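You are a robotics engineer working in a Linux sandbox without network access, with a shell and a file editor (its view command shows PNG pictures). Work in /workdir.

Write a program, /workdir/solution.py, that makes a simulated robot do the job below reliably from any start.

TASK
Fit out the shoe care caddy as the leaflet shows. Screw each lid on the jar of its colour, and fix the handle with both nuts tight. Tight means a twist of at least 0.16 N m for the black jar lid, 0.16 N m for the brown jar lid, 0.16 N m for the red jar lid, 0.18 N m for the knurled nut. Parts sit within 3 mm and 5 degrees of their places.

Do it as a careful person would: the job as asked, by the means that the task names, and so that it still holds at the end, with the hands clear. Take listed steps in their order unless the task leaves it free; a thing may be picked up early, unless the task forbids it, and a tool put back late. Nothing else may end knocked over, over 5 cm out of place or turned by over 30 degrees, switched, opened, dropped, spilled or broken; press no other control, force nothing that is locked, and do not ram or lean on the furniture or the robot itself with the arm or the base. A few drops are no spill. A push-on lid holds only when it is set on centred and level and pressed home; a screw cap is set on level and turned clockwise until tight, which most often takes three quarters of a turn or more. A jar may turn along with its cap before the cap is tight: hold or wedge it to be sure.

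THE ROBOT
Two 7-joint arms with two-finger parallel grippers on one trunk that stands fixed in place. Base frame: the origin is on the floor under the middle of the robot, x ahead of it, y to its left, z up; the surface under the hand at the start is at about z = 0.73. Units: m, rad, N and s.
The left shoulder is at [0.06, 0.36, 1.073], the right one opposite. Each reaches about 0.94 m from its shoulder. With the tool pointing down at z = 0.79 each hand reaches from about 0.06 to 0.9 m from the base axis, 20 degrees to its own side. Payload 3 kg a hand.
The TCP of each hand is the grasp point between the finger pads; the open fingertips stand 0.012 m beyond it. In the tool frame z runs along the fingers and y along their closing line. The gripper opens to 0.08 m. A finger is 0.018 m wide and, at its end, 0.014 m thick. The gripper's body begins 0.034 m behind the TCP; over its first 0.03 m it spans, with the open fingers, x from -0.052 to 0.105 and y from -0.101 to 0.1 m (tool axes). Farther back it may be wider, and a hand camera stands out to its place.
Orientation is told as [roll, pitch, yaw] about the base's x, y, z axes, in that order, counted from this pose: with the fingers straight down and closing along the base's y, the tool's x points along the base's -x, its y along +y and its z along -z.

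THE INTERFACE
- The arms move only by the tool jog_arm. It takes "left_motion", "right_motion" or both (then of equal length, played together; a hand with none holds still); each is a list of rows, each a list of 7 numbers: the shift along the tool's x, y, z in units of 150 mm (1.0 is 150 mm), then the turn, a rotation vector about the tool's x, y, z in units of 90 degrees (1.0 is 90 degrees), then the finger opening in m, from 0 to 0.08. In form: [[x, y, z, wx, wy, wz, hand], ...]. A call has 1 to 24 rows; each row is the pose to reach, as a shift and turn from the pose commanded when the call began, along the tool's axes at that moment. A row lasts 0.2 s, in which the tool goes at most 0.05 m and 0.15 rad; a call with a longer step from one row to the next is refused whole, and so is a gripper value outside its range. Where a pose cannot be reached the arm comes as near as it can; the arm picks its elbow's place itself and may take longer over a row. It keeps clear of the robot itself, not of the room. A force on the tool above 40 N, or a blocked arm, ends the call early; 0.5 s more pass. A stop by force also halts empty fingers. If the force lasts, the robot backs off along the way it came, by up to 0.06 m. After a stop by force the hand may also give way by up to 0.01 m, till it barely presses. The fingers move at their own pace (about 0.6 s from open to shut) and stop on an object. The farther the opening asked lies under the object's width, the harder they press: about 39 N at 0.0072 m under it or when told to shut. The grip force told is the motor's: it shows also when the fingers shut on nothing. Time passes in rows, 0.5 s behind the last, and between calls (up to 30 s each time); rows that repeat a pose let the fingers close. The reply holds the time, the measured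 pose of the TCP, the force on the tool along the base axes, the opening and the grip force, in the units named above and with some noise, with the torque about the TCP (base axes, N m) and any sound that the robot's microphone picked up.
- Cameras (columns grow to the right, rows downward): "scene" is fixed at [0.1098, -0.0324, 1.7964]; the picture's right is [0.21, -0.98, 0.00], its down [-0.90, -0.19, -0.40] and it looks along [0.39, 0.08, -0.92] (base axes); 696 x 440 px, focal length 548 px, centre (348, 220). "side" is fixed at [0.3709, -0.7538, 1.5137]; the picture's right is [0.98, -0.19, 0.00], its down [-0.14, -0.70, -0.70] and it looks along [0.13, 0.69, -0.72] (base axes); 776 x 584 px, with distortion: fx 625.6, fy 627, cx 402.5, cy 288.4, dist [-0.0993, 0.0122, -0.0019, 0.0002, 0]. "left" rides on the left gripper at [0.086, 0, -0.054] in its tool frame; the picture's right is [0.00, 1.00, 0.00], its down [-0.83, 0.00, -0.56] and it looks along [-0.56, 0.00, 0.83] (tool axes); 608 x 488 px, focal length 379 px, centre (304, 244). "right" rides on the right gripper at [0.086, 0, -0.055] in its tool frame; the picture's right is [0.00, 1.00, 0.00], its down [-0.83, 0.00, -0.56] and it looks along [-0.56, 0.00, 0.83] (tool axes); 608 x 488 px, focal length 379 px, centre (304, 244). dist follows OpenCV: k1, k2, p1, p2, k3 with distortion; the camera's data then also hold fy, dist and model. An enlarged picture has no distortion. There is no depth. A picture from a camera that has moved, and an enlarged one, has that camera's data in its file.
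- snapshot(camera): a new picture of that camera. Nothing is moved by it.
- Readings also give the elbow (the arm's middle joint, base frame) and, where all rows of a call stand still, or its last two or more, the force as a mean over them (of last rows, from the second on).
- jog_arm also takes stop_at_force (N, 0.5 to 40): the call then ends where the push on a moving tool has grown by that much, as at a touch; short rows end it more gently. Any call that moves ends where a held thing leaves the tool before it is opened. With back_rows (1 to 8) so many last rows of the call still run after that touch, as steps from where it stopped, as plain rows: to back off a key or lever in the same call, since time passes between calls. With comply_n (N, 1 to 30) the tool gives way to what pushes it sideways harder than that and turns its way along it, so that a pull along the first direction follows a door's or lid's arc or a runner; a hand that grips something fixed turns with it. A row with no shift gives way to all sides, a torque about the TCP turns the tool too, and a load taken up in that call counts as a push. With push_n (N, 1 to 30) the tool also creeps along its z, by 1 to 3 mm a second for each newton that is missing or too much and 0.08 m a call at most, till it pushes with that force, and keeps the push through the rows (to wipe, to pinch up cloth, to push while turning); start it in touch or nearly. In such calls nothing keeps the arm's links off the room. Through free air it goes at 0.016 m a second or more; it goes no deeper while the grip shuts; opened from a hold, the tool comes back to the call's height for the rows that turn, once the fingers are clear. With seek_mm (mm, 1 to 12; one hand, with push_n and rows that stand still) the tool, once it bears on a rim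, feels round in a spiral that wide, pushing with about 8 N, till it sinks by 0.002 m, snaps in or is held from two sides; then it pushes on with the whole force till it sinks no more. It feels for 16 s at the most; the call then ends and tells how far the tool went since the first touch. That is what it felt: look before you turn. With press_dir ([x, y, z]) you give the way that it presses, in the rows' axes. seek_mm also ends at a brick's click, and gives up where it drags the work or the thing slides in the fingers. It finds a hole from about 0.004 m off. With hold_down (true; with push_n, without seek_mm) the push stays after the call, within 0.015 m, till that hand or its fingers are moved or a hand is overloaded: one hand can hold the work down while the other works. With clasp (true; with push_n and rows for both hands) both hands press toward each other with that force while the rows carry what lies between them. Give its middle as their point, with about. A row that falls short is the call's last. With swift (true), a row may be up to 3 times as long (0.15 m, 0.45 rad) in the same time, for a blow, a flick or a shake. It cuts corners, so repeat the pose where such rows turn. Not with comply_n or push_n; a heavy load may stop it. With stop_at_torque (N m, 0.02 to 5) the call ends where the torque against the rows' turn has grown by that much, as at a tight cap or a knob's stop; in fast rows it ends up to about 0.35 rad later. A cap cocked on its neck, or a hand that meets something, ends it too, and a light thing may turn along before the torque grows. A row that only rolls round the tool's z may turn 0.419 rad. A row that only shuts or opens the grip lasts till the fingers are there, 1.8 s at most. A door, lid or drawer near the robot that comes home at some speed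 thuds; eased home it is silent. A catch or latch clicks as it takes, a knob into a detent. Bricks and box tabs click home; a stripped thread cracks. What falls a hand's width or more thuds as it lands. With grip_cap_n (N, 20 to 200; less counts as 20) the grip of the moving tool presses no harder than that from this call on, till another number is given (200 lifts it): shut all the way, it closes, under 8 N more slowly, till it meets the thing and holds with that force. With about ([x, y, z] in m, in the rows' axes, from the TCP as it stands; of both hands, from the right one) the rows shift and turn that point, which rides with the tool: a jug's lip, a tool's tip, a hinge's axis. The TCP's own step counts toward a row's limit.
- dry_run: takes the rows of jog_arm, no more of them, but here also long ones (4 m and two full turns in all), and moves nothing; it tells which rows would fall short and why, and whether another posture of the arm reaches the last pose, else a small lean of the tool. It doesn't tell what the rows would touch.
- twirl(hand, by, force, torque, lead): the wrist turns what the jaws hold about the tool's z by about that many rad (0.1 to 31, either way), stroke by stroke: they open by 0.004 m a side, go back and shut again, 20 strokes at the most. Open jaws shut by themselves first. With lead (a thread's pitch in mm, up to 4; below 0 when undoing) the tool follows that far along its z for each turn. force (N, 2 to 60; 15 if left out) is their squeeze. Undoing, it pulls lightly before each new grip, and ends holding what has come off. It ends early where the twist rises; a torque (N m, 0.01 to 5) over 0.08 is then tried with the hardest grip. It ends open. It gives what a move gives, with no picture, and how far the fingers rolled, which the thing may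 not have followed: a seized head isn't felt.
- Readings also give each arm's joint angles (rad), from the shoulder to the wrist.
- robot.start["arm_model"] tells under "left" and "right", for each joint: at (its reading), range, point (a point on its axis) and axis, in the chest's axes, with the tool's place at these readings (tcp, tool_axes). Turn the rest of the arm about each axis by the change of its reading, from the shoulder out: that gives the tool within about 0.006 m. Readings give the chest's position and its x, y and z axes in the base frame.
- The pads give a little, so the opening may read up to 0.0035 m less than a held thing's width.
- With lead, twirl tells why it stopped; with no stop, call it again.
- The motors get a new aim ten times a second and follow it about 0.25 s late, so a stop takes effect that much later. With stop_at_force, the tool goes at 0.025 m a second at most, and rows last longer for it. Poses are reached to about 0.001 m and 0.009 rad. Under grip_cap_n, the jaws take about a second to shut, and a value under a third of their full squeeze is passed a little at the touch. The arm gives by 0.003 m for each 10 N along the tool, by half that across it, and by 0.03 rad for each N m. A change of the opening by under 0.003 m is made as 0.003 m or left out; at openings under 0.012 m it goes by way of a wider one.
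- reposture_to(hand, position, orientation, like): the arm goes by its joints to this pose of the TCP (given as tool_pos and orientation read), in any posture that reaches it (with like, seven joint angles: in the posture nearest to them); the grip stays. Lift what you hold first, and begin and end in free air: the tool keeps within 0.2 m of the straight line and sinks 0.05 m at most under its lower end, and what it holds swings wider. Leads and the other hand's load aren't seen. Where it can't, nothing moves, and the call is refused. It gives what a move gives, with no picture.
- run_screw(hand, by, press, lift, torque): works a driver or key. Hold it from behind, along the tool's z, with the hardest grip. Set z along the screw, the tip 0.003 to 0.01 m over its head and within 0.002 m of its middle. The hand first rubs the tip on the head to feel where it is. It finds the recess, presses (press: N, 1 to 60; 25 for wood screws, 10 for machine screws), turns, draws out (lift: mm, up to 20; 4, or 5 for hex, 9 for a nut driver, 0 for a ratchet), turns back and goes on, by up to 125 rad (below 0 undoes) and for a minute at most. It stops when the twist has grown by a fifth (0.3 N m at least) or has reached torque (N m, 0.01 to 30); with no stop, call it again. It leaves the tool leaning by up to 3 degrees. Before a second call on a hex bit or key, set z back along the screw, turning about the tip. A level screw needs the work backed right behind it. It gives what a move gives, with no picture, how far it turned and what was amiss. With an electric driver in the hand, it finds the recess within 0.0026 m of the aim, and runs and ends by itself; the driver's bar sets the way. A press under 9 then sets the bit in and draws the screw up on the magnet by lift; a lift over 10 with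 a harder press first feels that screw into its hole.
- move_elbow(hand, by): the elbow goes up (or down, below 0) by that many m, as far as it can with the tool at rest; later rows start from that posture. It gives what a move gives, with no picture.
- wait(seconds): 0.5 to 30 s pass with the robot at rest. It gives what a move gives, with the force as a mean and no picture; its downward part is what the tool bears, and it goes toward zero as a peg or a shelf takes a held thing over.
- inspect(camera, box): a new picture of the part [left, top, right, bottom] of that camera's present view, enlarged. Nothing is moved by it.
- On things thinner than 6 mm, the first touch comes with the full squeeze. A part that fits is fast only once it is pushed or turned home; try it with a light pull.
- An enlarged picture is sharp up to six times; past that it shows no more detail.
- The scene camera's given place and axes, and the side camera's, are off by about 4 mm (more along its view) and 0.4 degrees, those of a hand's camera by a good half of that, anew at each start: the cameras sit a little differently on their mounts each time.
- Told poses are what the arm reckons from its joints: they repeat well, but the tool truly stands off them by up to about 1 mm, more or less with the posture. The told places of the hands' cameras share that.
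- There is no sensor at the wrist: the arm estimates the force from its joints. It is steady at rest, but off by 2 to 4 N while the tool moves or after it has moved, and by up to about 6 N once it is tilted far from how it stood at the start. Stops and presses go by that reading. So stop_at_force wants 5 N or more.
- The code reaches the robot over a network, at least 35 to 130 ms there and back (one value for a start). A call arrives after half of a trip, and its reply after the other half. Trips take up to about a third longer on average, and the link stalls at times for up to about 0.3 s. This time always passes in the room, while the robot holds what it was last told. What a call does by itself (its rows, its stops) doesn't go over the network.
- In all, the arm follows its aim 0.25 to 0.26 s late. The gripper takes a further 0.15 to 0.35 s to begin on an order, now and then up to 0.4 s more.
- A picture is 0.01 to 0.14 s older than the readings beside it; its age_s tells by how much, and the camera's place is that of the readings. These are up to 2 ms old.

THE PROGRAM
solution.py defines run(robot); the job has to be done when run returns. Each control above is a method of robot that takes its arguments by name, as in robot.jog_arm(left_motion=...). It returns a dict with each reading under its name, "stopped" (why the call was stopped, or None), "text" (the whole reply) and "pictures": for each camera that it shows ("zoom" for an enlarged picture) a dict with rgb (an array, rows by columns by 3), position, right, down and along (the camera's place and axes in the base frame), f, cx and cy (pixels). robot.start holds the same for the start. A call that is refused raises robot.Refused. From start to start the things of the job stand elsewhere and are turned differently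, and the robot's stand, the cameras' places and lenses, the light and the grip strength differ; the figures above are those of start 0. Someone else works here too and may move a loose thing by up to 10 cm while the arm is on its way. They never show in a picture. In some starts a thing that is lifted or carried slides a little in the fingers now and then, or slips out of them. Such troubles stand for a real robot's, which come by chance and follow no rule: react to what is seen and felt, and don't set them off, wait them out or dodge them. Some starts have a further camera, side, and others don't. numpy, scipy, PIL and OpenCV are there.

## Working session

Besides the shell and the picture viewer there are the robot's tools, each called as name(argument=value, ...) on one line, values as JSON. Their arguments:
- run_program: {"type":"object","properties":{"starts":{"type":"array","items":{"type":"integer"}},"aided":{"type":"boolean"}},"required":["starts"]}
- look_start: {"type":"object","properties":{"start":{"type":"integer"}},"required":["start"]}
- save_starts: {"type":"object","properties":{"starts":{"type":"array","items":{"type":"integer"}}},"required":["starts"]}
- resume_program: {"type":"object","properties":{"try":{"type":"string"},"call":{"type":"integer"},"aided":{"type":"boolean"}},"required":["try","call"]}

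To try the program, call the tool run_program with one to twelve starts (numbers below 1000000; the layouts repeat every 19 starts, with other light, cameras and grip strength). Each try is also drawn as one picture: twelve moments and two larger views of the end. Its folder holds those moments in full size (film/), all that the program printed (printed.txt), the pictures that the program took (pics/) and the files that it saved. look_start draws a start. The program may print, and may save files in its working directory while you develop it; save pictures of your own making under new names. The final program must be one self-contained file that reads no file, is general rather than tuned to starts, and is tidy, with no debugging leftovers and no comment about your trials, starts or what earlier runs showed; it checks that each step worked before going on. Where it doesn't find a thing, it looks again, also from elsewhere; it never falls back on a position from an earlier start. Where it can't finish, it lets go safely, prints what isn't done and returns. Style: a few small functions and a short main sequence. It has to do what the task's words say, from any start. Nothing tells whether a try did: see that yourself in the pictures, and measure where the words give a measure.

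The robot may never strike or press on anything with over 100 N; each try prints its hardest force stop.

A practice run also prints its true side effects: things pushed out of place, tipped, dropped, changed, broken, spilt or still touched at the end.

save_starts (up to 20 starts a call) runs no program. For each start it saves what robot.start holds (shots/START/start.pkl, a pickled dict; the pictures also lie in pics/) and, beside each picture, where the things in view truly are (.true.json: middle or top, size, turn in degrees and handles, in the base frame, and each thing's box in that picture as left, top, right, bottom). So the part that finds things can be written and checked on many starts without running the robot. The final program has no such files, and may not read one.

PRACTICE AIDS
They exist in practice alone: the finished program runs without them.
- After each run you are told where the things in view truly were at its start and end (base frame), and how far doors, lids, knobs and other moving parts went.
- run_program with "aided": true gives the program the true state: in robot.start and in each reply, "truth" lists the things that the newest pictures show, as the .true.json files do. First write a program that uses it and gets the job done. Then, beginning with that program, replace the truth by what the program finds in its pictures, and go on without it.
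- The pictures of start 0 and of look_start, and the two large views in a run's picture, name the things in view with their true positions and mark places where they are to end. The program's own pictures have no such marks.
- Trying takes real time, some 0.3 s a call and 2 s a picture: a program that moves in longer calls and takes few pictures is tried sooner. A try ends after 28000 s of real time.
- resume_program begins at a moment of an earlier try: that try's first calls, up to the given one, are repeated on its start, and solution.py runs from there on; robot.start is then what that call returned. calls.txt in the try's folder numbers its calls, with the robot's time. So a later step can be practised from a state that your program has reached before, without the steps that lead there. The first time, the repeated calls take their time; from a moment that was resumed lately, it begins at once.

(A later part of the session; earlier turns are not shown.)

```bash
cd /workdir; cat src/h_bench.py src/i_steps.py
```

```text
# ---------------------------------------------------------------- the bench

def tilt(T):
    return np.arccos(np.clip(T[2, 2], -1, 1))


def levelled(T, point):
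    """The pose set upright, turned about one of its own points."""
    return about(place(T, point), unit(np.cross(T[:3, 2], UP)) * tilt(T)) @ T


class Bench:
    """The two hands and what they know of the things on the table."""

    def __init__(self, robot):
        self.robot, self.parts = robot, kit()
        self.hands = self.right, self.left = Hand(robot, "right"), Hand(robot, "left")
        self.board = self.caddy = None

    def things(self, *but):
        return [(CADDY, self.caddy)] + [(part.shape, part.T) for part in self.parts if part not in but and part.T is not None]

    def obstacles(self, *but):
        return [(BOARD, self.board), (TABLE, self.board), (RACKS, self.board), *self.things(*but)]

    def round_lid(self, lid):
        """What stands high enough to be in the way of fingers that turn a lid."""
        return [thing for thing in self.things(lid, lid.on) if thing[0] not in (LONG, SHORT)]

    def goal(self, part):
        """Where the part is to go: on the part that takes it, if there is one."""
        return part.on.T @ inv(part.on.spot) @ part.spot if part.on else self.caddy @ part.spot

    def use(self, hand):
        """Park the other hand, out of this one's way."""
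        for other in self.hands:
            if other is not hand and np.linalg.norm(other.T[:3, 3] - PARKED[other.side][:3, 3]) > 0.02:
                other.travel(PARKED[other.side], 0.08)
        return hand

    def find_caddy(self):
        hand = self.use(self.right)
        for y in (0, -0.15, 0.1):
            hand.travel(vantage(np.array([0.52, y, TOP]), 0.48, 0, 0.25), 0.08)
            views = [hand.look()]
            guesses = Sweep(views, [0.25, -0.4, TOP], [0.9, 0.4, TOP]).search(CADDY, np.eye(3), np.arange(-0.6, 0.61, 0.03), 1)
            share, T = max((fit(CADDY, T, views, 0.005, (0.01, 0.01, 0.001, 0.002, 0.002, 0.05))[::-1] for _, T in guesses[:4]), key=first)
            if share > 0.65:
                return T
        raise Trouble("the caddy is not to be seen")

    def calibrate(self, hand):
        """From views of the caddy all round, find how the camera sits on the hand and what colour it gives the board."""
        views = self.use(hand).look_round(place(self.caddy, [-0.01, 0, 0.02]), 0.3, self.board)
        spread = (0.01, 0.01, 0.004, 0.002, 0.002, 0.03)
        for reach in (0.004, 0.002, 0.007):
            for view in views:
                view.T = view.told
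            T, share = fit(CADDY, fit(CADDY, self.caddy, views, reach, spread)[0], views, 0.003, spread, mount=(0.002, 0.004))
            if share > 0.7:
                self.board = self.caddy = T
                wood = place(T, np.mgrid[-0.2:0.1:0.02, -0.38:0.38:0.02, 0:1].reshape(3, -1).T)
                hand.wood = np.median(np.vstack([view.tints(wood[view.shows(wood, self.things())]) for view in views]), 0)
                hand.correction = inv(views[0].told) @ views[0].T
                for view in views:
                    view.wood = hand.wood
                return views
        raise Trouble(f"the {hand.side} camera does not agree with itself about the caddy")

    def look_at(self, x, y, distance):
        """Views of a place given in the board's frame, taken by the hand on that side."""
        target = place(self.board, [np.clip(x, -0.2, 0.06), np.clip(y, -0.4, 0.34), 0])
        return self.use(self.left if target[1] > 0.02 else self.right).look_round(target, distance, self.board)

    def sweep(self, views, x=0.0, y=0.0, reach=0.6, former=()):
        return Sweep(views, self.board[:3, 3] + [max(x - reach, -0.3), max(y - reach, -0.65), -0.011],
                     self.board[:3, 3] + [min(x + reach, 0.36), min(y + reach, 0.58), 0], former)

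    def survey(self):
        """Find the caddy, then the parts, large ones first."""
        self.board = self.caddy = self.find_caddy()
        views = self.calibrate(self.right) + self.look_at(-0.07, -0.28, 0.41) + self.calibrate(self.left) + self.look_at(-0.07, 0.28, 0.41)
        sweep = self.sweep(views)
        for part in sorted(self.parts, key=lambda part: -part.shape.radius):
            score, T = locate(part, sweep, self.things(part), [np.eye(3)], 3, 6)
            part.T, part.sure = T if score > 0.4 else None, score > 0.62 and tilt(T) < 0.4
        views = [view.explain(self.things()) for view in views]
        for part in self.parts:
            part.former = views if part.sure else []

    def search(self, part):
        """Look for a part, however it may lie: closely where it was last known, then round there, then all over the table."""
        places = [] if part.T is None else [(*place(inv(self.board) @ part.T, part.shape.middle)[:2], distance) for distance in (0.27, 0.4)]
        for x, y, distance in places + [(x, y, 0.4) for x in (-0.12, 0.15) for y in (0.3, 0, -0.3)]:
            views = [view.explain(self.things(part)) for view in self.look_at(x, y, distance)]
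            sweep = self.sweep(views, x, y, max(distance - 0.15, part.shape.radius + 0.06), part.former)
            for ways, floors in (([np.eye(3)], 3), (tilts(part), 13)):
                score, T = locate(part, sweep, self.things(part), ways, floors, 4 + len(ways) // 5)
                if score > (0.7 if len(ways) == 1 else 0.52):
                    part.T, part.sure = T, True
                    return
        part.T = None
        raise Trouble(f"the {part.name} is not to be seen")

    def confirm(self, part, guess, views):
        """Measure a part near a guess, whose height and tilt stand unless the views plainly tell otherwise."""
        others = self.things(part, part.on) if part.shape is LID else self.things(part)
        guess = levelled(guess, part.shape.middle) if tilt(guess) < 0.05 else guess
        T, share = refit(part.shape, guess, views, (0.003, 0.003, 0.0002, 0.002, 0.002, 0.1), (0.005, 0.005, 0.004, 0.05, 0.05, 0.1), others)
        part.sure = share > 0.5
        part.T = T if part.sure else guess
        if not part.sure:
            raise Trouble(f"the {part.name} is not where it should be")

    def track(self, views, *but):
        """Measure the caddy anew, as it may have been shoved, and move along what is in it."""
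        for reach in (0.002, 0.006, 0.015):
            T, share = fit(CADDY, self.caddy, views, reach, (reach, reach, 0.0005, 0.002, 0.002, 5 * reach), self.things(*but)[1:])
            if share > 0.6:
                for part in self.parts:
                    if part.inside:
                        part.T = T @ inv(self.caddy) @ part.T
                self.caddy = T
                return
        raise Trouble("the caddy is not where it was")

    def miss(self, part):
        """The shift and the turn that would take the part's middle to its place in the caddy."""
        goal = self.caddy @ part.spot
        swing = turn_of(goal[:3, :3] @ part.T[:3, :3].T) if len(part.turns) < 5 else unit(np.cross(part.T[:3, 2], UP)) * tilt(part.T)
        return place(goal, part.shape.middle) - place(part.T, part.shape.middle), swing


# ---------------------------------------------------------------- handling

def in_hand(bench, hand, part, guess, views):
    """The held part's pose in the tool frame: about as guessed, unless it fits plainly better slid between the pads."""
    if hand.opening < 0.002:
        part.T, part.sure = hand.T @ guess, False
        raise Trouble(f"the {part.name} has slipped out of the fingers")
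    views = [view.on_tool([(CADDY, bench.caddy)]) for view in views]
    return refit(part.shape, guess, views, (0.001, 0.0005, 0.0005, 0.004, 0.006, 0.004), (0.01, 0.001, 0.01, 0.02, 0.15, 0.02), hinge=inv(guess)[:3, 3])[0]


def take(bench, part, way):
    """Grip the part; gives its pose in the tool frame."""
    hand, held = bench.use(way.hand), inv(way.take) @ part.T
    hand.travel(way.take @ pose([0, 0, -0.12]), gape(way.hold))
    views = [hand.look()]
    hand.jog(way.take @ pose([0, 0, -0.06]), rest=1)
    bench.confirm(part, part.T, views + [hand.look()])
    grip = part.T @ inv(held)
    if np.linalg.norm(grip[:3, 3] - way.take[:3, 3]) > 0.003 and clearance(grip, hand.jaws, bench.obstacles(part)) < 0:
        raise Trouble(f"the {part.name} needs another hold")
    part.sure = False
    hand.jog(grip @ pose([0, 0, -0.025]))
    hand.jog(grip, stop_at_force=8, rest=1)
    if np.linalg.norm(grip[:3, 3] - hand.T[:3, 3]) > 0.003:
        raise Trouble(f"the fingers met something on their way to the {part.name}")
    hand.jog(hand.T, 0.0, rest=2)
    if not 0.5 * way.hold.width < hand.opening < way.hold.width + 0.003:
        raise Trouble(f"the fingers did not close on the {part.name}")
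    part.inside = False
    return in_hand(bench, hand, part, inv(hand.T) @ part.T, [hand.look()])


def carry(bench, hand, part, held, goal):
    """Bring the held part over whatever is in the way and down to a tool pose; gives two views taken on the way down."""
    views, path = [], arch(bench, hand, part, held, goal)
    for leg in (path, goal):
        stopped = hand.jog(leg, rest=2)
        part.T = hand.T @ held
        if stopped or hand.opening < 0.002:
            raise Trouble(f"the {part.name} did not get there: {stopped}")
        views.append(hand.look())
    return views


def lower(hand, path, feel=False):
    """Go down a path, as far as a touch allows, and feel for the way on if asked to; tells whether it got near the end."""
    hand.jog(path, step=0.005, stop_at_force=10, rest=1)
    if feel and hand.T[2, 3] > path[-1][2, 3] + 0.007:
        hand.jog(hand.T, rest=1, push_n=10, seek_mm=3, press_dir=(-hand.T[2, :3]).tolist())
        hand.unload()
    return hand.T[2, 3] < path[-1][2, 3] + 0.007


def let_go(bench, hand, part, held, width):
    """Open the fingers, draw them off and see where the part has come to rest."""
    guess = hand.T @ held
    guess[2, 3] = (bench.caddy @ part.spot if part.inside else bench.board)[2, 3]
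    hand.release(width + 0.007)
    views, start = [], hand.T
    for back in (0.05, 0.12):
        hand.jog(start @ pose([0, 0, -back]), rest=2)
        views.append(hand.look())
    bench.confirm(part, guess, views)
    return views


def way_in(part):
    """The last stretch to a part's spot, as poses in the spot's frame.

    The long divider comes down askew between the studs; a short one is laid against the long one before it meets the front wall."""
    if part.shape is LONG:
        steps = [(0, 38, 0.25), (0, 38, 0)]
    elif part.shape is SHORT:
        steps = [(-2.5, 52, 0), (-2.5, 40, 0), (1.3, 39, 0), (1.3, 27, 0)]
    else:
        steps = [(0, 1000 * part.drop + height, 0) for height in ((25, 12) if part.shape in (LID, NUT) else (46, 38))]
    return [pose([x / 1000, 0, z / 1000], turn(UP * yaw)) for x, z, yaw in [*steps, (steps[-1][0], 1000 * part.drop, 0)]]


def insert(bench, hand, part, held, put):
    """Carry the held part to the caddy and lower it onto its spot; gives its pose in the tool frame."""
    facing = min(part.turns, key=lambda S: np.linalg.norm((bench.goal(part) @ S - put @ held)[:3, :3]))
    steps = way_in(part)
    views = carry(bench, hand, part, held, bench.goal(part) @ steps[0] @ facing @ inv(held))
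    for _ in range(3):
        held = in_hand(bench, hand, part, held, views[-1:])
        for view in views:
            view.screens.append((part.shape, view.told @ inv(MOUNT) @ held))
        bench.track(views, part)
        path = [bench.goal(part) @ step @ facing @ inv(held) for step in steps]
        if clearance(moved(path[-1], UP * 0.001), hand.opening + 0.004, bench.obstacles(part, part.on)) < 0:
            raise Trouble(f"the {part.name} sits badly in the fingers")
        hand.jog(path[0])
        hand.settle(path[1])
        if lower(hand, path[2:], feel=part.drop < 0):
            part.inside = True
            return held
        hand.jog(moved(hand.T, UP * (path[0][2, 3] - hand.T[2, 3])), rest=2)
        views = [hand.look()]
    raise Trouble(f"the {part.name} does not go in")


def set_aside(bench, hand, part, held, width, spots):
    """Stand the held part on the first of these places that the hand can get to."""
    for spot in spots:
        put = easiest(hand, landings(bench, part, [spot], Hold(0, inv(held), width)), width + 0.006, bench.obstacles(part), hand.T)[1]
        if put is not None:
            spot = put @ held
            held = in_hand(bench, hand, part, held, carry(bench, hand, part, held, moved(put, UP * 0.04)))
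            lower(hand, [moved(spot @ inv(held), -UP * 0.002)])
            return let_go(bench, hand, part, held, width)
    raise Trouble(f"there is no room to set the {part.name} down")


def move(bench, part):
    """Take the part and put it on its spot, or first on a place from which that is possible."""
    way, direct = route(bench, part)
    hand, held, home = way.hand, take(bench, part, way), part.T
    if not direct:
        set_aside(bench, hand, part, held, way.hold.width, [way.put @ inv(way.hold.T)])
        return
    try:
        held = insert(bench, hand, part, held, way.put)
    except Trouble:
        if hand.opening > 0.002:
            set_aside(bench, hand, part, held, way.hold.width, [home] * int(tilt(home) < 0.05) + list(free_spots(bench, part)))
        raise
    if part.shape in (LID, NUT):
        part.T = hand.T @ held
        (screw_lid if part.shape is LID else screw_nut)(bench, hand, part)
    else:
        bench.track(let_go(bench, hand, part, held, way.hold.width))
        part.T = max((part.T @ S for S in part.turns), key=lambda T: T[:3, 0] @ bench.caddy[:3, 0])


# ---------------------------------------------------------------- screwing

def free_turn(hand, T, way, obstacles):
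    """How far the open hand can turn from a pose near its present one, anticlockwise (1) or clockwise (-1)."""
    for angle in np.arange(0.03, 2.6, 0.03):
        roll = hand.q[6] - hand.sign * way * angle
        if (not hand.range[6, 0] + 0.2 < roll < hand.range[6, 1] - 0.2
                or clearance(about(T[:3, 3], UP * way * angle) @ T, 0.066, obstacles, 0.004) < 0.003):
            break
    return angle - 0.03


def gaze(bench, hand, part):
    """Measure a part that is being screwed on; gives its height over its seat."""
    part.T, share = refit(part.shape, levelled(part.T, part.shape.middle), [hand.look()], (0.002, 0.002, 0.0007, 0.004, 0.004, 0.001),
                          (0.004, 0.004, 0.005, 0.02, 0.02, 0.001), bench.things(part, part.on))
    if share < 0.35:
        part.sure = False
        raise Trouble(f"the {part.name} is not where it should be")
    return part.T[2, 3] - (bench.caddy @ part.spot)[2, 3]


def upright_hold(hand, part, point):
    """The tool pose that holds a round part, standing on this point, by its axis; turned as the hand is now."""
    return pose(point + UP * part.holds[0].T[2, 3], downward(np.arctan2(-hand.T[0, 1], hand.T[1, 1])))


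def grip_anew(bench, hand, lid):
    """Open, turn back and shut on the lid, then slide its jar to the middle of the compartment; gives the lid's height over its seat."""
    middle = np.r_[(bench.caddy @ lid.spot)[:2, 3], lid.T[2, 3]]
    hand.release(0.066)
    grip = upright_hold(hand, lid, middle)
    hand.jog([about(middle, UP * angle) @ grip for angle in np.linspace(0, free_turn(hand, grip, 1, bench.round_lid(lid)), 4)], rest=1)
    height = gaze(bench, hand, lid)
    hand.jog(moved(hand.T, UP * (lid.T[2, 3] - middle[2])))
    hand.jog(hand.T, 0.0, rest=2)
    held = inv(hand.T) @ lid.T
    held[1, 3] = 0
    hand.jog(moved(hand.T, (middle - place(hand.T, held[:3, 3])) * [1, 1, 0]), rest=1)
    lid.T = hand.T @ held
    return height


def screw_lid(bench, hand, lid):
    """Turn the lid in strokes till two running end on the torque; near the seat, press so hard that the jar stays put."""
    tight, height = 0, 0.006
    for _ in range(45):
        held, push = inv(hand.T) @ lid.T, 21 if height < 0.0025 else 10
        turns = np.arange(free_turn(hand, hand.T, -1, bench.round_lid(lid)), 0, -0.04 if tight else -0.1)[::-1]
        stroke = [hand.T] * 2 + [about(lid.T[:3, 3], -UP * angle) @ hand.T for angle in turns[:20]]
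        stopped = hand.jog(stroke, rest=2, push_n=push, stop_at_torque=0.23)
        hand.unload()
        lid.T = hand.T @ held
        height = grip_anew(bench, hand, lid)
        tight = tight + 1 if height < 0.0015 and push > 20 and stopped and "torque" in stopped else 0
        if tight == 2:
            views = let_go(bench, hand, lid, inv(hand.T) @ lid.T, 0.057)
            lid.on.T = lid.T @ inv(lid.spot) @ lid.on.spot
            return bench.track(views)
    raise Trouble(f"the {lid.name} does not get tight")


def screw_nut(bench, hand, nut):
    """Run the nut down, centring the hand on it between the spells."""
    for spell in range(12):
        held = inv(hand.T) @ nut.T
        stopped = hand.read(bench.robot.twirl(hand=hand.side, by=9.0 if spell else 5.0, force=15, torque=0.3, lead=1.0))["stopped"]
        hand.jaws, nut.T = hand.opening, hand.T @ held
        height = gaze(bench, hand, nut)
        if stopped and "torque asked" in stopped and height < 0.002:
            return bench.track(let_go(bench, hand, nut, inv(hand.T) @ nut.T, 0.03))
        hand.jog(upright_hold(hand, nut, nut.T[:3, 3]), rest=1)
    raise Trouble("the nut does not get tight")


# ---------------------------------------------------------------- the job

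def fit_in(bench, part):
    """Get one part onto its spot, finding it anew after each mishap."""
    for _ in range(6):
        try:
            if not part.sure:
                bench.search(part)
            move(bench, part)
            if part.inside:
                shift, swing = bench.miss(part)
                print(f"{part.name}: {1000 * np.linalg.norm(shift):.1f} mm and {np.degrees(np.linalg.norm(swing)):.1f} degrees off its place")
                return
        except (Trouble, bench.robot.Refused) as trouble:
            print(trouble)
            part.inside = False
            back_off(bench)
    raise Trouble(f"the {part.name} could not be fitted")


def back_off(bench):
    """Open the fingers a little and draw the hands up."""
    for hand in bench.hands:
        if hand.T[2, 3] < ALOFT - 0.03:
            hand.jog(hand.T, min(max(hand.jaws, hand.opening + 0.008), 0.08), rest=2)
            hand.jog(at_least(hand.T @ pose([0, 0, -0.02]), ALOFT))


def run(robot):
    bench = Bench(robot)
    done = 0
    try:
        bench.survey()
        for part in bench.parts:
            fit_in(bench, part)
            done += 1
    except (Trouble, robot.Refused) as trouble:
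        print(f"Stopping: {trouble}. Not done: {', '.join(part.name for part in bench.parts[done:])}.")
        back_off(bench)
    bench.use(None)
```

```bash
cd /workdir; cat dev/tail_log.py dev/tail_skip.py dev/lab.py dev/ed.py dev/lg.sh dev/pics.py dev/t_find4.py; ls runs | tail -20; ls runs/027*; df -h /workdir | tail -1
```

```text
# ---- dev logging
import pickle, time, os, traceback, builtins
np.set_printoptions(precision=4,suppress=True,linewidth=220)
_LOG=open('log.txt','w'); _B=[None]; _N=[0]
def log(*a): builtins.print(*a,file=_LOG,flush=True)
def print(*a): log('##',*a)
def err(A,B): return np.r_[(A[:3,3]-B[:3,3])*1000,turn_of(A[:3,:3]@B[:3,:3].T)*1000].round(1)
_NAMES={id(v):k for k,v in list(globals().items()) if isinstance(v,Shape)}
_Q=[0]; _fit=fit
def fit(shape,guess,views,reach,*a,**k):
    T,sh=_fit(shape,guess,views,reach,*a,**k)
    if not _Q[0]: log(f'   fit {_NAMES[id(shape)]} n={len(views)} r={reach*1000:.0f} share={sh:.2f}',err(T,guess))
    return T,sh
_locate=locate
def locate(part,sweep,others,thorough):
    _Q[0]=1; t=time.process_time(); r=_locate(part,sweep,others,thorough); _Q[0]=0
    log(f'  locate {part.name} {r[0]:.2f}',r[1] is not None and (place(inv(_B[0].board)@r[1],part.shape.middle)*1000).round(),r[1] is not None and r[1][:3,2].round(2),f'{time.process_time()-t:.0f}s'); return r
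_route=route
def route(bench,part):
    t=time.process_time(); w,d=_route(bench,part); Z=pose(bench.board[:3,3],DOWN)
    log(f'== {part.name} {w.hand.side} direct={d} cost={w.cost:.1f} hold={w.hold.cost:.2f} take',err(w.take,Z).round(),'put',err(w.put,Z).round(),f'{time.process_time()-t:.0f}s'); return w,d
class _Robot:
    def __init__(s,r): s.r=r; s.start=r.start; s.Refused=r.Refused
    def __getattr__(s,k):
        def call(**a):
            _N[0]+=1
            try: r=getattr(s.r,k)(**a)
            except s.Refused as e: log('  REFUSED',k,e); raise
            if k=='snapshot': log(f' #{_N[0]} look {a["camera"]}'); return r
            h=a.get('hand') or ('left' if 'left_motion' in a else 'right'); opts={x:y for x,y in a.items() if x in('push_n','stop_at_force','by','seek_mm')}
            snd=[l for l in r['text'].split('\n') if l.startswith(('sound','heard','micro'))]
            log(f' #{_N[0]} {k[:5]} {h[0]} t={r["clock"]:.0f}',(np.array(r[h+'_tool_pos'])*1000).round(1),np.round(r[h+'_orientation'],2),'F',np.round(r[h+'_force']).astype(int),*(['Tz',r[h+'_wrist_torque'][2]] if 'push_n' in a or k=='twirl' else []),f'op={r[h+"_opening"]*1000:.1f}',opts or '',(r['stopped'] or '')[:110],*snd)
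            return r
        return call
_init=Bench.__init__
def _newinit(self,robot): _init(self,robot); _B[0]=self
Bench.__init__=_newinit
def _save():
    b=_B[0]; os.makedirs('st',exist_ok=True)
    pickle.dump(dict(board=b.board,caddy=b.caddy,hands=[(h.correction,h.wood) for h in b.hands],parts=[(p.T,p.sure,p.inside) for p in b.parts],model=b.robot.start['arm_model']),open(f'st/{_N[0]}.pkl','wb'))
_fit_in=fit_in
def fit_in(bench,part):
    if part.inside and RESUME: return
    _save(); log(f'STATE {_N[0]} {part.name}'); _fit_in(bench,part)
RESUME=open('/workdir/dev/resume.txt').read().strip() if os.path.exists('/workdir/dev/resume.txt') else ''
_run=run
def run(robot):
    t=time.time()
    if RESUME:
        st=pickle.load(open(f'/workdir/runs/{RESUME}','rb')); robot.start.setdefault('arm_model',st['model']); _N[0]=int(os.path.basename(RESUME)[:-4])
        def survey(b):
            b.board,b.caddy=st['board'],st['caddy']
            for h,(c,w) in zip(b.hands,st['hands']): h.correction,h.wood=c,w; h.jaws=min(round(h.opening,3),.08)
            for p,x in zip(b.parts,st['parts']): p.T,p.sure,p.inside=x
        Bench.survey=survey
    try: _run(_Robot(robot))
    except Exception: log(traceback.format_exc()); builtins.print(traceback.format_exc()[-600:])
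    _LOG.close(); L=[l[3:].strip() for l in open('log.txt') if l.startswith('##')]
    builtins.print(f'{time.time()-t:.0f}s;',' | '.join(l.replace(' mm and ','/').replace(' degrees off its place','')[:90] for l in L))
_gaze=gaze
def gaze(b,h,p):
    r=_gaze(b,h,p); log(f'   height {r*1000:.1f}'); return r


# ---- dev: no searching; save the views and skip the part
def _search(self,part):
    if not getattr(part,'tried',0): raise Skip
class Skip(Exception): pass
_move=move
def move(bench,part): part.tried=1; return _move(bench,part)
_real_search=Bench.search
def _search(self,part):
    if getattr(part,'tried',0): raise Skip
    return _real_search(self,part)
Bench.search=_search
_fit_in2=fit_in
def fit_in(bench,part):
    try: _fit_in2(bench,part)
    except (Skip,Trouble) as e:
        print('SKIP',part.name,e); back_off(bench); part.T=bench.caddy@part.spot
        if part.shape in (LONG,JAR,BLOCK,HANDLE): raise Trouble('needed')
        part.T=None
import glob, json, pickle, os, sys, time
from PIL import Image
for _f in sorted(glob.glob('/workdir/src/*.py')): exec(compile(open(_f).read(),_f,'exec'))
np.set_printoptions(precision=4,suppress=True,linewidth=170)
def loadpic(path):
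    path=path[:-4] if path.endswith('.png') else path
    c=json.load(open(path+'.json')); c['rgb']=np.array(Image.open(path+'.png').convert('RGB')); return c
def survey(s):
    d=glob.glob(f'/workdir/runs/0*_start{s}/survey.pkl')
    if not d: return None
    log=pickle.load(open(d[0],'rb'))
    for l in log: l[2]['rgb']=cv2.imdecode(l[2]['rgb'],1)
    return log
def draw(view,items,scale=1.5,gamma=0.7,color=(0,255,255),others=()):
    im=cv2.resize(view.levels[0],None,fx=scale,fy=scale,interpolation=cv2.INTER_CUBIC); im=(255*(np.clip(im,0,255)/255.)**gamma).astype(np.uint8)
    for shape,T in items:
        i=shape.contour(place(inv(T),view.T[:3,3])); P=place(T,shape.points[i]); P=P[view.shows(P,others)]
        for u,v in (view.pixels(P)+.5)*scale-.5: cv2.circle(im,(int(u*16),int(v*16)),14,color,-1,cv2.LINE_AA,4)
    return im
def tile(ims,cols,out):
    h=max(i.shape[0] for i in ims); w=max(i.shape[1] for i in ims); W=np.zeros((h*((len(ims)+cols-1)//cols),w*cols,3),np.uint8)
    for k,i in enumerate(ims): W[h*(k//cols):h*(k//cols)+i.shape[0],w*(k%cols):w*(k%cols)+i.shape[1]]=i
    Image.fromarray(W).save(out)
def calibrated(s):
    """views of a survey with corrections, caddy pose, truth"""
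    f=f'/workdir/dev/cache_{s}.pkl'; log=survey(s)
    if not log: return None
    if not os.path.exists(f):
        ld=[t for t in log[0][-1] if t['name']=='long divider'][0]['centre']; out={}
        for side in ('right','left'):
            vs=[View(l[2],screens=[(fingers(80),l[3])]) for l in log if l[0]==side and l[1]=='caddy']
            T,sh=fit(CADDY,pose([ld[0]+.127,ld[1],.741]),vs,.003,(.01,.01,.004,.004,.004,.03),mount=(.002,.004)); assert sh>.75
            out[side]=(inv(vs[0].told)@vs[0].T,T)
        pickle.dump(out,open(f,'wb'))
    out=pickle.load(open(f,'rb')); vs=[]
    for l in log:
        v=View(l[2],out[l[0]][0],[(fingers(80),l[3])]); v.side,v.tag=l[0],l[1]; vs.append(v)
    return vs,out['right'][1],log[0][-1]
def sub(p,a,b,n=1):
    p='/workdir/src/'+p; s=open(p).read(); assert a in s,(p,a); open(p,'w').write(s.replace(a,b) if n==0 else s.replace(a,b,n))
def between(p,a,b,new):
    p='/workdir/src/'+p; s=open(p).read(); i=s.index(a); j=s.index(b,i) if b else len(s); open(p,'w').write(s[:i]+new+s[j:])
#!/bin/bash
# lg.sh RUN 'state pattern' nlines
awk "/$2/{p=1} p" /workdir/runs/$1*/log.txt | grep -v "look \(right\|left\)" | sed -e 's/jog_a //; s/stopped in row/row/; s/(\(right\|left\) hand)//; s/; the commanded.*//; s/  */ /g' -e "s/{'stop_at_force': \([0-9]*\)}/sf\1/; s/the force on the tool changed.*/TOUCH/" | cut -c1-${4:-170} | head -${3:-60}
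import sys,glob,re,numpy as np,cv2
from PIL import Image
# usage: pics.py RUN cols scale call...  (pictures of the given snapshot calls, by log numbering)
run=glob.glob(f'/workdir/runs/{sys.argv[1]}*')[0]; cols=int(sys.argv[2]); sc=float(sys.argv[3])
looks=[int(m.group(1)) for l in open(run+'/log.txt') for m in [re.match(r' #(\d+) look',l)] if m]
files=sorted(glob.glob(run+'/pics/*.png'),key=lambda f:int(f.split('/')[-1].split('_')[0]))[-len(looks):]
ims=[]
for c in sys.argv[4:]:
    f=files[looks.index(int(c))]; im=np.array(Image.open(f).convert('RGB')); im=(255*(im/255.)**0.7).astype(np.uint8)
    im=cv2.resize(im,None,fx=sc,fy=sc,interpolation=cv2.INTER_AREA if sc<1 else cv2.INTER_CUBIC); cv2.putText(im,c,(5,20),0,0.6,(255,255,0),2); ims.append(im)
h,w=ims[0].shape[:2]; W=np.zeros((h*((len(ims)+cols-1)//cols),w*cols,3),np.uint8)
for k,i in enumerate(ims): W[h*(k//cols):h*(k//cols)+h,w*(k%cols):w*(k%cols)+w]=i
Image.fromarray(W).save('/tmp/p.png')
from lab import *
def load2(s):
    log,C=pickle.load(open(sorted(glob.glob(f'/workdir/runs/*_start{s}/sv2.pkl'))[-1],'rb')); vs=[]
    for side,cal,c,T,corr in log:
        c['rgb']=cv2.imdecode(c['rgb'],1); v=View(c,corr,[(fingers(80),T),(RACKS,C)]); v.side,v.cal=side,cal; vs.append(v)
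    grid=place(C,np.c_[np.mgrid[-.2:.1:.02,-.38:.38:.02].reshape(2,-1).T,np.zeros(len(np.mgrid[-.2:.1:.02,-.38:.38:.02].reshape(2,-1).T))])
    for sd in ('left','right'):
        mine=[v for v in vs if v.side==sd]; w=np.median(np.vstack([v.tints(grid[v.shows(grid,[(CADDY,C)])]) for v in mine if v.cal]),0)
        for v in mine: v.wood=w
    truth=json.load(open(f'/workdir/shots/{s%19}/pics/000_scene.true.json')); l=survey(s%19)
    return vs,C,(l[0][-1] if l else truth if isinstance(truth,list) else truth['things'])
def tname(p): 
    w=p.name.split()
    return lambda n: all(x in n for x in w) and ('lid' in n)==('lid' in w) and ('block' in n)==('block' in w)
if __name__=='__main__':
  for s in map(int,sys.argv[1:]):
    vs,C,truth=load2(s); t=time.time(); parts=kit()
    sw=Sweep(vs,C[:3,3]+[-.29,-.52,-.011],C[:3,3]+[.27,.53,0]); out=[]; known=[(CADDY,C)]
    for p in sorted(parts,key=lambda p:-p.shape.radius):
        t0=time.time(); share,T=locate(p,sw,known)
        d=[np.linalg.norm(place(T,p.shape.middle)-x['centre']) for x in truth if tname(p)(x['name'])]
        out.append(''.join(w[:2] for w in p.name.split())+f" {share*100:.0f}"+('?' if not d else '' if min(d)<.004 else f'({min(d)*1000:.0f})')+(f't{np.degrees(np.arccos(T[2,2])):.0f}' if T[2,2]<.99 else '')+('FLIP' if p.shape is LONG and T[0,0]<0 else '')+(f'[{time.time()-t0:.0f}s]' if time.time()-t0>3 else ''))
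        if share>.5: known.append((p.shape,T)); p.T=T
    print(s,round(time.time()-t),'; '.join(out),flush=True)
    pickle.dump([(k,T) for sh,T in known for k in 'CADDY LONG SHORT JAR LID SPONGE BRUSH BLOCK DAUBER HANDLE NUT'.split() if globals()[k] is sh],open(f'/tmp/found_{s}.pkl','wb'))
016_start0
017_start0
018_start0
019_start0
020_start0
021_start23
022_start20
022_start26
022_start29
022_start30
022_start31
022_start32
022_start37
023_start30
024_start38
024_start40
025_start38
025_start40
026_start38
027_start38
calls.txt
film
film.png
log.txt
pics
printed.txt
solution.py
st
/dev/vda        252G  2.9G   79G   4% /
```

View /workdir/start0/pics/000_side.png

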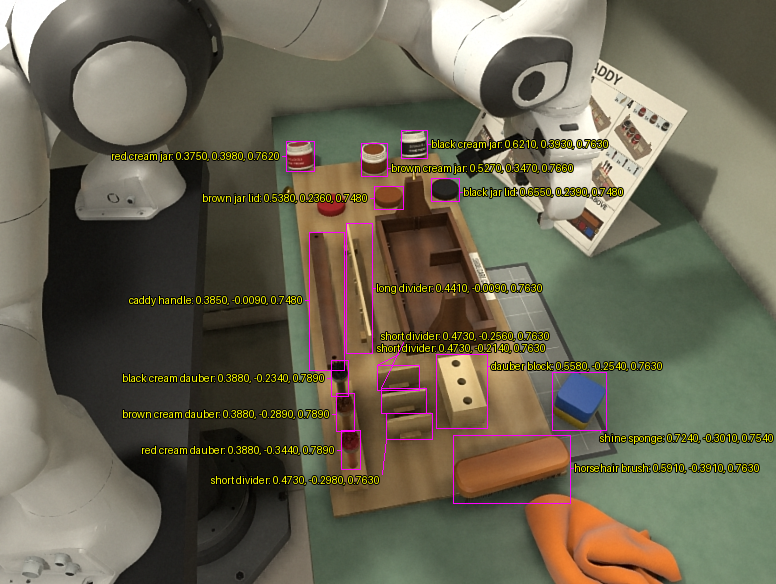

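```bash
cd /workdir; grep -n "STATE\|##" runs/027*/log.txt | cut -c1-150; dev/lg.sh 027 'STATE.*red lid' 120 150
```

```text
1:STATE 307 black lid
278:## black lid: 3.0 mm and 1.4 degrees off its place
279:STATE 512 brown lid
292:## the fingers did not close on the brown lid
295:## SKIP brown lid 
296:STATE 523 red lid
465:## red lid: 2.6 mm and 0.3 degrees off its place
466:STATE 647 sponge
506:## sponge: 4.6 mm and 0.2 degrees off its place
507:STATE 675 brush
544:## brush: 0.6 mm and 0.1 degrees off its place
545:STATE 700 dauber block
582:## dauber block: 0.9 mm and 0.3 degrees off its place
583:STATE 725 black dauber
620:## black dauber: 1.0 mm and 0.0 degrees off its place
621:STATE 750 brown dauber
670:## brown dauber: 0.7 mm and 0.1 degrees off its place
671:STATE 784 red dauber
708:## red dauber: 1.4 mm and 0.1 degrees off its place
709:STATE 809 handle
746:## handle: 1.5 mm and 0.1 degrees off its place
747:STATE 834 nut
847:## nut: 3.0 mm and 0.0 degrees off its place
848:STATE 898 nut
877:## the nut is not where it should be
880:## SKIP nut 
STATE 523 red lid
== red lid left direct=True cost=1.5 hold=0.00 take [ -145. 241. 20. 4. -8. -1726.] put [ -32. -34. 70. 2. -3. -2124.] 1s
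 #524 l t=712 [537.3 235.3 969.7] [0. 0. 1.42] F [ 1 0 -2] op=68.9 
 #525 repos l t=717 [423.1 233. 969.8] [ 0.01 0. -1.73] F [ 0 1 -1] op=68.9 
 #526 l t=719 [423.4 233.2 880.2] [ 0.01 -0.01 -1.73] F [ 1 0 -1] op=68.9 
 #528 l t=720 [422.9 233.3 821. ] [ 0.01 -0.01 -1.73] F [ 0 0 -1] op=68.9 
 fit LID n=2 r=6 share=0.82 [ 0.1 -0.4 -0.1 -0.1 0. -22.2]
 fit LID n=2 r=6 share=0.85 [ -0. -1.1 -1.1 -13.7 1.5 2.1]
 #530 l t=721 [422.8 231.7 784.6] [ 0. 0. -1.74] F [ 1 0 -1] op=68.9 
 #531 l t=723 [423. 232.3 761. ] [-0. -0. -1.74] F [0 0 0] op=68.9 sf8 
 #532 l t=724 [423. 232.4 761. ] [-0. -0. -1.74] F [0 0 0] op=54.6 
 fit LID n=1 r=2 share=0.83 [-0.3 -0.2 0.3 -0.3 1.8 -0. ]
 fit LID n=1 r=6 share=0.83 [-0.4 -0.2 0.4 -1.6 2.5 -0.1]
 #534 l t=728 [536.5 -42.9 836.9] [ 0. -0. -2.12] F [ 0 0 -2] op=54.6 
 #536 l t=730 [536.6 -42.8 836.8] [-0. -0. -2.12] F [ 0 0 -2] op=54.6 
 fit LID n=1 r=2 share=0.82 [-0. 0. 0. -0.4 1.1 -0. ]
 fit LID n=1 r=6 share=0.82 [ 0. 0. 0. -1.2 2.1 -0. ]
 fit CADDY n=2 r=2 share=0.79 [ 0.5 0.1 -0.1 -0.1 0.3 1.9]
 #538 l t=731 [536.9 -41.9 835.7] [-0. -0.01 -2.12] F [ 0 0 -2] op=54.6 
 #539 l t=732 [537.6 -43.4 823.6] [ 0. -0. -2.11] F [ 0 0 -1] op=54.6 
 #540 l t=733 [537.1 -42. 822.4] [-0. -0.01 -2.12] F [-1 0 -2] op=54.6 
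 #541 l t=734 [536.8 -42.5 823.8] [-0. -0. -2.12] F [ 0 0 -1] op=54.6 
 #542 l t=735 [536.8 -42.7 813.4] [-0. -0. -2.12] F [ 1 0 -1] op=54.6 sf10 row 4 : TOUCH
 #543 l t=738 [537.9 -43.7 813. ] [-0. -0. -2.63] F [-1 -1 10] Tz -0.08 op=54.6 {'push_n': 10} 
 #544 l t=739 [537.4 -43.2 813.1] [ 0. -0. -2.63] F [ 2 -2 1] op=54.6 
 #545 l t=740 [536.9 -43.2 812. ] [-0. -0. -2.63] F [ 0 -1 -1] op=56.6 
 #546 l t=741 [536.9 -43.2 812. ] [-0. -0. -2.63] F [ 0 -1 -1] op=65.6 
 #547 l t=746 [537.1 -43.4 812.2] [-0. 0. -0.53] F [ 0 1 -1] op=65.6 
 fit LID n=1 r=4 share=0.81 [-0.4 0.7 0.3 0.7 -0.6 0. ]
 fit LID n=1 r=6 share=0.81 [-0.5 0.7 0.3 2.9 -1.3 0. ]
 height 5.9
 #549 l t=746 [537.4 -43.1 812.2] [-0. 0. -0.53] F [ 1 1 -1] op=65.6 
 #550 l t=749 [537.3 -43.3 812.2] [-0. 0. -0.53] F [ 0 0 -1] op=54.8 
 #551 l t=750 [538.2 -43.4 812.2] [-0. 0. -0.53] F [ 0 0 -1] op=54.8 
 #552 l t=755 [538.3 -44. 810.9] [ 0. 0. -2.5] F [ 1 1 11] Tz -0.05 op=54.8 {'push_n': 10} 
 #553 l t=756 [537.7 -43.7 811. ] [ 0. -0. -2.5] F [ 2 -1 3] op=54.8 
 #554 l t=758 [537.5 -43.5 810.9] [ 0. -0. -2.5] F [ 0 0 -1] op=56.8 
 #555 l t=759 [537.5 -43.5 810.9] [ 0. -0. -2.5] F [ 1 0 -1] op=65.8 
 #556 l t=763 [537.7 -42.7 809.5] [-0. 0. -0.52] F [ 1 0 -2] op=65.8 
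 fit LID n=1 r=4 share=0.80 [ 0.7 1.4 0.1 0.9 -0.6 0. ]
 fit LID n=1 r=6 share=0.81 [ 0.7 1.4 0.1 3.6 -1.5 0. ]
 height 4.7
 #558 l t=764 [537.8 -42.7 809.6] [-0. 0. -0.52] F [ 1 0 -2] op=65.8 
 #559 l t=766 [537.7 -42.7 809.6] [-0. 0. -0.52] F [ 1 0 -2] op=54.6 
 #560 l t=767 [536.4 -43.2 809.7] [-0. 0. -0.52] F [ 1 0 -2] op=54.6 
 #561 l t=773 [538.5 -44. 808.3] [ 0. 0.01 -2.52] F [-2 0 10] Tz 0.01 op=54.6 {'push_n': 10} 
 #562 l t=773 [538. -43.7 808.4] [ 0. 0.01 -2.52] F [1 0 2] op=54.6 
 #563 l t=775 [537.1 -42.8 806.7] [ 0. 0.01 -2.52] F [ 0 0 -1] op=56.6 
 #564 l t=776 [537.1 -42.9 806.8] [ 0. 0.01 -2.52] F [ 0 0 -1] op=65.6 
 #565 l t=780 [538.6 -42.4 810. ] [ 0. 0. -0.51] F [ 0 0 -2] op=65.6 
 fit LID n=1 r=4 share=0.81 [-0.1 2.6 -0.1 0.5 -0.5 -0. ]
 fit LID n=1 r=6 share=0.81 [-0.1 2.7 -0. 2.4 -1. -0. ]
 height 3.5
 #567 l t=781 [538.7 -42.4 810.1] [ 0. 0. -0.52] F [ 0 -1 -2] op=65.6 
 #568 l t=783 [538.5 -42.6 810.2] [ 0. 0. -0.52] F [ 0 0 -2] op=54.8 
 #569 l t=784 [539.2 -44. 810.3] [ 0. 0. -0.52] F [ 0 0 -2] op=54.8 
 #570 l t=787 [539. -46.3 809.5] [ 0. -0. -1.17] F [ 0 1 -1] Tz -0.13 op=54.8 {'push_n': 10} row 10 : the torque grew by the amount asked
 #571 l t=788 [539. -46.2 809.5] [ 0. -0. -1.17] F [ 0 0 -1] op=54.8 
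 #572 l t=789 [539.1 -46.2 809.5] [ 0. -0. -1.17] F [ 0 1 -1] op=56.8 
 #573 l t=790 [539.1 -46.2 809.4] [ 0. -0. -1.17] F [ 0 1 -1] op=65.8 
 #574 l t=793 [537.4 -43. 809. ] [ 0. -0. -0.54] F [ 0 0 -2] op=65.8 
 fit LID n=1 r=4 share=0.81 [ 0.2 1.2 0.4 0.4 -0.5 0. ]
 fit LID n=1 r=6 share=0.81 [ 0.1 1.2 0.5 1.6 -0.5 0. ]
 height 3.2
 #576 l t=794 [537.6 -43.2 810.2] [ 0. -0. -0.54] F [ 1 0 -2] op=65.8 
 #577 l t=796 [537.7 -43.2 810.3] [ 0. -0. -0.54] F [ 0 0 -2] op=54.6 
 #578 l t=797 [536.8 -42.8 810.1] [ 0. -0. -0.54] F [ 1 0 -2] op=54.7 
 #579 l t=799 [537.1 -42.7 809.9] [ 0. -0.01 -0.75] F [ 0 2 -2] Tz -0.09 op=54.7 {'push_n': 10} row 5 : the torque grew by the amount asked
 #580 l t=800 [537.1 -42.7 809.9] [ 0. -0.01 -0.75] F [-1 2 -2] op=54.7 
 #581 l t=801 [537.1 -42.7 809.9] [ 0. -0.01 -0.75] F [ 0 2 -2] op=57.7 
 #582 l t=802 [537.1 -42.7 809.9] [ 0. -0.01 -0.75] F [ 0 2 -2] op=65.7 
 #583 l t=804 [537. -42.8 809.3] [ 0. 0. -0.53] F [ 1 0 -2] op=65.7 
 fit LID n=1 r=4 share=0.82 [ 0.2 0.7 0. 0.7 -0.6 0. ]
 fit LID n=1 r=6 share=0.82 [ 0.2 0.7 0.1 2.7 -1.5 0. ]
 height 2.8
 #585 l t=805 [537.1 -42.7 809.3] [ 0. 0. -0.54] F [ 1 0 -2] op=65.7 
 #586 l t=807 [537.2 -42.5 809.3] [ 0. 0. -0.53] F [ 1 0 -2] op=54.9 
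 #587 l t=808 [536.9 -43.5 809.5] [ 0. 0. -0.53] F [ 1 1 -2] op=54.9 
 #588 l t=814 [539.3 -44.7 807.7] [ 0.01 -0. -2.53] F [ 2 -1 9] Tz -0.25 op=54.9 {'push_n': 10} 
 #589 l t=814 [538.8 -44.4 807.8] [ 0.01 -0. -2.53] F [ 3 -2 3] op=54.9 
 #590 l t=816 [538.4 -44.4 807.6] [ 0.01 -0. -2.54] F [ 0 -1 -2] op=56.9 
 #591 l t=818 [538.4 -44.4 807.6] [ 0.01 -0. -2.54] F [ 0 0 -2] op=65.9 
 #592 l t=822 [538. -41.7 806.1] [-0. 0. -0.53] F [ 0 0 -2] op=65.9 
 fit LID n=1 r=4 share=0.80 [ 1.1 1.2 0.1 1. -0.7 -0. ]
 fit LID n=1 r=6 share=0.79 [ 1.1 1.2 0.2 4.8 -2.3 -0. ]
 height 1.5
 #594 l t=823 [538. -41.6 806.1] [-0. 0. -0.53] F [ 0 0 -2] op=65.9 
 #595 l t=825 [538. -41.7 806.1] [ 0. 0. -0.53] F [ 0 0 -2] op=54.9 
 #596 l t=826 [536.8 -42.5 806.1] [ 0. 0. -0.53] F [ 0 0 -2] op=54.9 
 #597 l t=828 [540.5 -45.4 805.4] [ 0. -0.01 -0.81] F [ 1 -1 -1] Tz -0.13 op=54.9 {'push_n': 21} row 6 : the torque grew by the amount asked
 #598 l t=829 [540.4 -45.5 805.4] [ 0. -0.01 -0.81] F [ 1 0 -1] op=54.9 
 #599 l t=830 [540.4 -45.5 805.5] [ 0. -0.01 -0.81] F [ 0 -1 -2] op=57.0 
 #600 l t=832 [540.4 -45.5 805.4] [ 0. -0.01 -0.81] F [ 0 -1 -2] op=66.0 
 #601 l t=833 [537. -43.2 807.5] [-0. -0. -0.53] F [ 1 0 -2] op=66.0 
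 fit LID n=1 r=4 share=0.79 [-0.3 0.8 0.6 0.5 -0.8 0. ]
 fit LID n=1 r=6 share=0.79 [-0.4 0.9 0.7 2.9 -1.3 0. ]
 height 1.4
 #603 l t=834 [537.1 -43.1 807.6] [-0.01 -0. -0.53] F [ 1 0 -2] op=66.0 
 #604 l t=836 [537. -43.3 807.6] [-0.01 -0. -0.53] F [ 0 0 -2] op=54.7 
 #605 l t=837 [533.3 -40.7 807.7] [-0.01 -0. -0.53] F [ 0 1 -2] op=54.7 
 #606 l t=839 [533.9 -41.6 806.5] [-0. -0.01 -0.53] F [-5 6 19] Tz -0.32 op=54.6 {'push_n': 21} 
 #607 l t=839 [534. -41.6 806.6] [-0. -0.01 -0.53] F [1 1 3] op=54.5 
 #608 l t=841 [533.6 -41.6 806.7] [-0. -0.01 -0.53] F [ 0 0 -2] op=56.5 
 #609 l t=843 [533.6 -41.6 806.7] [-0. -0.01 -0.53] F [ 0 0 -2] op=65.5 
 #610 l t=844 [536.6 -43. 805.4] [ 0. 0.01 -0.53] F [-1 2 2] op=65.4 
 fit LID n=1 r=4 share=0.77 [-0.3 0.6 1.1 0.3 -1.1 0. ]
 fit LID n=1 r=6 share=0.78 [-0.4 0.7 1.1 2.9 -1.6 0. ]
 height 1.5
 #612 l t=845 [536.9 -42.5 805.4] [ 0. 0.01 -0.53] F [0 1 0] op=65.5 
 #613 l t=847 [536.7 -43. 805.5] [ 0. 0.01 -0.53] F [0 1 1] op=54.5 
 #614 l t=848 [536.3 -42.3 805.5] [ 0. 0.01 -0.53] F [ 0 -1 1] op=54.5 
 #615 l t=850 [536.6 -42.7 805.3] [ 0. 0. -0.53] F [-5 6 19] Tz -0.36 op=54.5 {'push_n': 21} 
 #616 l t=850 [536.6 -42.7 805.4] [ 0. 0. -0.53] F [0 1 4] op=54.5 
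 #617 l t=852 [536.3 -42.6 805.4] [ 0. 0. -0.53] F [ 1 1 -2] op=56.5 
 #618 l t=854 [536.3 -42.6 805.4] [ 0. 0. -0.53] F [ 0 1 -2] op=65.5 
 #619 l t=855 [537.2 -43.1 805.5] [ 0. 0. -0.53] F [ 0 1 -2] op=65.5 
 fit LID n=1 r=4 share=0.78 [-0.3 0.3 0.3 0.4 -0.4 -0. ]
 fit LID n=1 r=6 share=0.79 [-0.3 0.3 0.3 2.8 -1.1 0. ]
 height 1.7
 #621 l t=856 [537.2 -43.1 805.5] [ 0. 0. -0.53] F [ 0 1 -2] op=65.5 
```

```bash
cd /workdir; dev/lg.sh 027 'STATE.*sponge' 36 150; python3 dev/pics.py 027 2 0.8 657 660 673 675 2>&1 | tail -1; grep -n "look" runs/027*/log.txt | awk -F'#' '{print $2}' | awk '$1>647 && $1<676 {printf "%s ", $1}'
```

```text
STATE 647 sponge
== sponge right direct=True cost=2.6 hold=0.00 take [ 156. -292. 39. -1. -9. 715.] put [ -31. -104. 65. 1. -2. 1565.] 1s
 #648 l t=889 [536.3 -42.5 969.6] [ 0. 0. -0.53] F [ 0 0 -2] op=79.7 
 #649 repos l t=891 [ 420. 340.8 1250.4] [-0. 0. -0.] F [ 1 0 -3] op=79.7 
 #650 l t=892 [ 419. 339.1 1249.5] [ 0. -0. 0.] F [ 0 0 -2] op=79.7 
 #651 r t=893 [ 330.8 -658.9 1120.1] [0. 0. 0.] F [-2 -2 0] op=69.5 
 #652 repos r t=896 [ 723.7 -302. 969.8] [-0. -0.01 0.71] F [ 0 -2 0] op=69.5 
 #653 r t=898 [ 723.7 -301.1 899.6] [-0. -0. 0.72] F [ 0 -2 0] op=69.5 
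 #655 r t=900 [ 723.3 -301.2 840.7] [-0. -0.01 0.71] F [ 0 -1 2] op=69.5 
 fit SPONGE n=2 r=6 share=0.74 [-0.3 -0.1 -0.1 0.4 -0.3 6.8]
 fit SPONGE n=2 r=6 share=0.70 [ 1.8 0.5 -0.8 11. -41.6 14.5]
 #657 r t=901 [ 723.7 -301.1 803.8] [-0. 0. 0.73] F [-1 -1 0] op=69.5 
 #658 r t=903 [ 723.9 -300.9 780.5] [-0. 0. 0.73] F [ 0 -2 0] op=69.5 sf8 
 #659 r t=905 [ 724.3 -300.5 781. ] [0. 0. 0.73] F [-1 -1 2] op=35.4 
 fit SPONGE n=1 r=2 share=0.35 [-0.5 -0. -0.2 0.1 -4.5 0. ]
 fit SPONGE n=1 r=6 share=0.41 [ -5.4 -0.5 2.4 0.9 -38.5 -7.8]
 #661 r t=909 [ 536.8 -111.8 951.1] [0. 0. 1.56] F [-1 -1 0] op=35.4 
 #663 r t=911 [ 537.2 -113.2 852.8] [0. 0. 1.56] F [-1 -1 0] op=35.4 
 fit SPONGE n=1 r=2 share=0.38 [-0.2 -0.1 0.1 0.4 -2.2 -0.2]
 fit SPONGE n=1 r=6 share=0.47 [ -4.5 -0.4 2.4 3.1 -31.1 -5.5]
 fit CADDY n=2 r=2 share=0.81 [-0.4 -0.1 0.2 -0.4 -0.7 3.4]
 #665 r t=912 [ 536.4 -115.6 856.4] [0. 0.05 1.56] F [-1 -1 0] op=35.4 
 #666 r t=913 [ 537.2 -114.7 847.8] [0.01 0.04 1.57] F [-1 0 0] op=35.4 
 #667 r t=914 [ 537.1 -115.8 847.6] [0.01 0.04 1.56] F [-2 -1 0] op=35.4 
 #668 r t=915 [ 537. -115.8 847.5] [-0. 0.03 1.56] F [-1 0 1] op=35.4 
 #669 r t=917 [ 536.3 -115.1 809.6] [0.01 0.04 1.56] F [-2 -2 1] op=35.4 sf10 
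 #670 r t=919 [ 536.3 -115.1 809.7] [0.01 0.04 1.56] F [-2 -1 2] op=37.4 
 #671 r t=920 [ 536.3 -115.1 809.6] [0.01 0.04 1.56] F [-1 -1 1] op=63.4 
 #672 r t=921 [ 536.3 -113.4 859.8] [0.01 0.04 1.56] F [-1 -1 1] op=63.4 
 #674 r t=923 [ 537.8 -110.5 929.1] [0.01 0.04 1.56] F [-1 -1 0] op=63.4 
 fit SPONGE n=2 r=6 share=0.93 [-1.9 -4. 0.1 0.8 0. 7.9]
 fit SPONGE n=2 r=6 share=0.93 [-2. -3.8 0.1 6.9 1.9 6.8]
 fit CADDY n=2 r=2 share=0.84 [-0. -0. 0.1 -0.1 1.1 0.9]
## sponge: 4.6 mm and 0.2 degrees off its place
STATE 675 brush
== brush right direct=True cost=2.7 hold=0.24 take [ 11. -383. 46. -10. -2. 89.] put [ 34. -65. 66. 1. -1. 1569.] 1s
ValueError: 657 is not in list
654 656 660 662 664 673 675 
```

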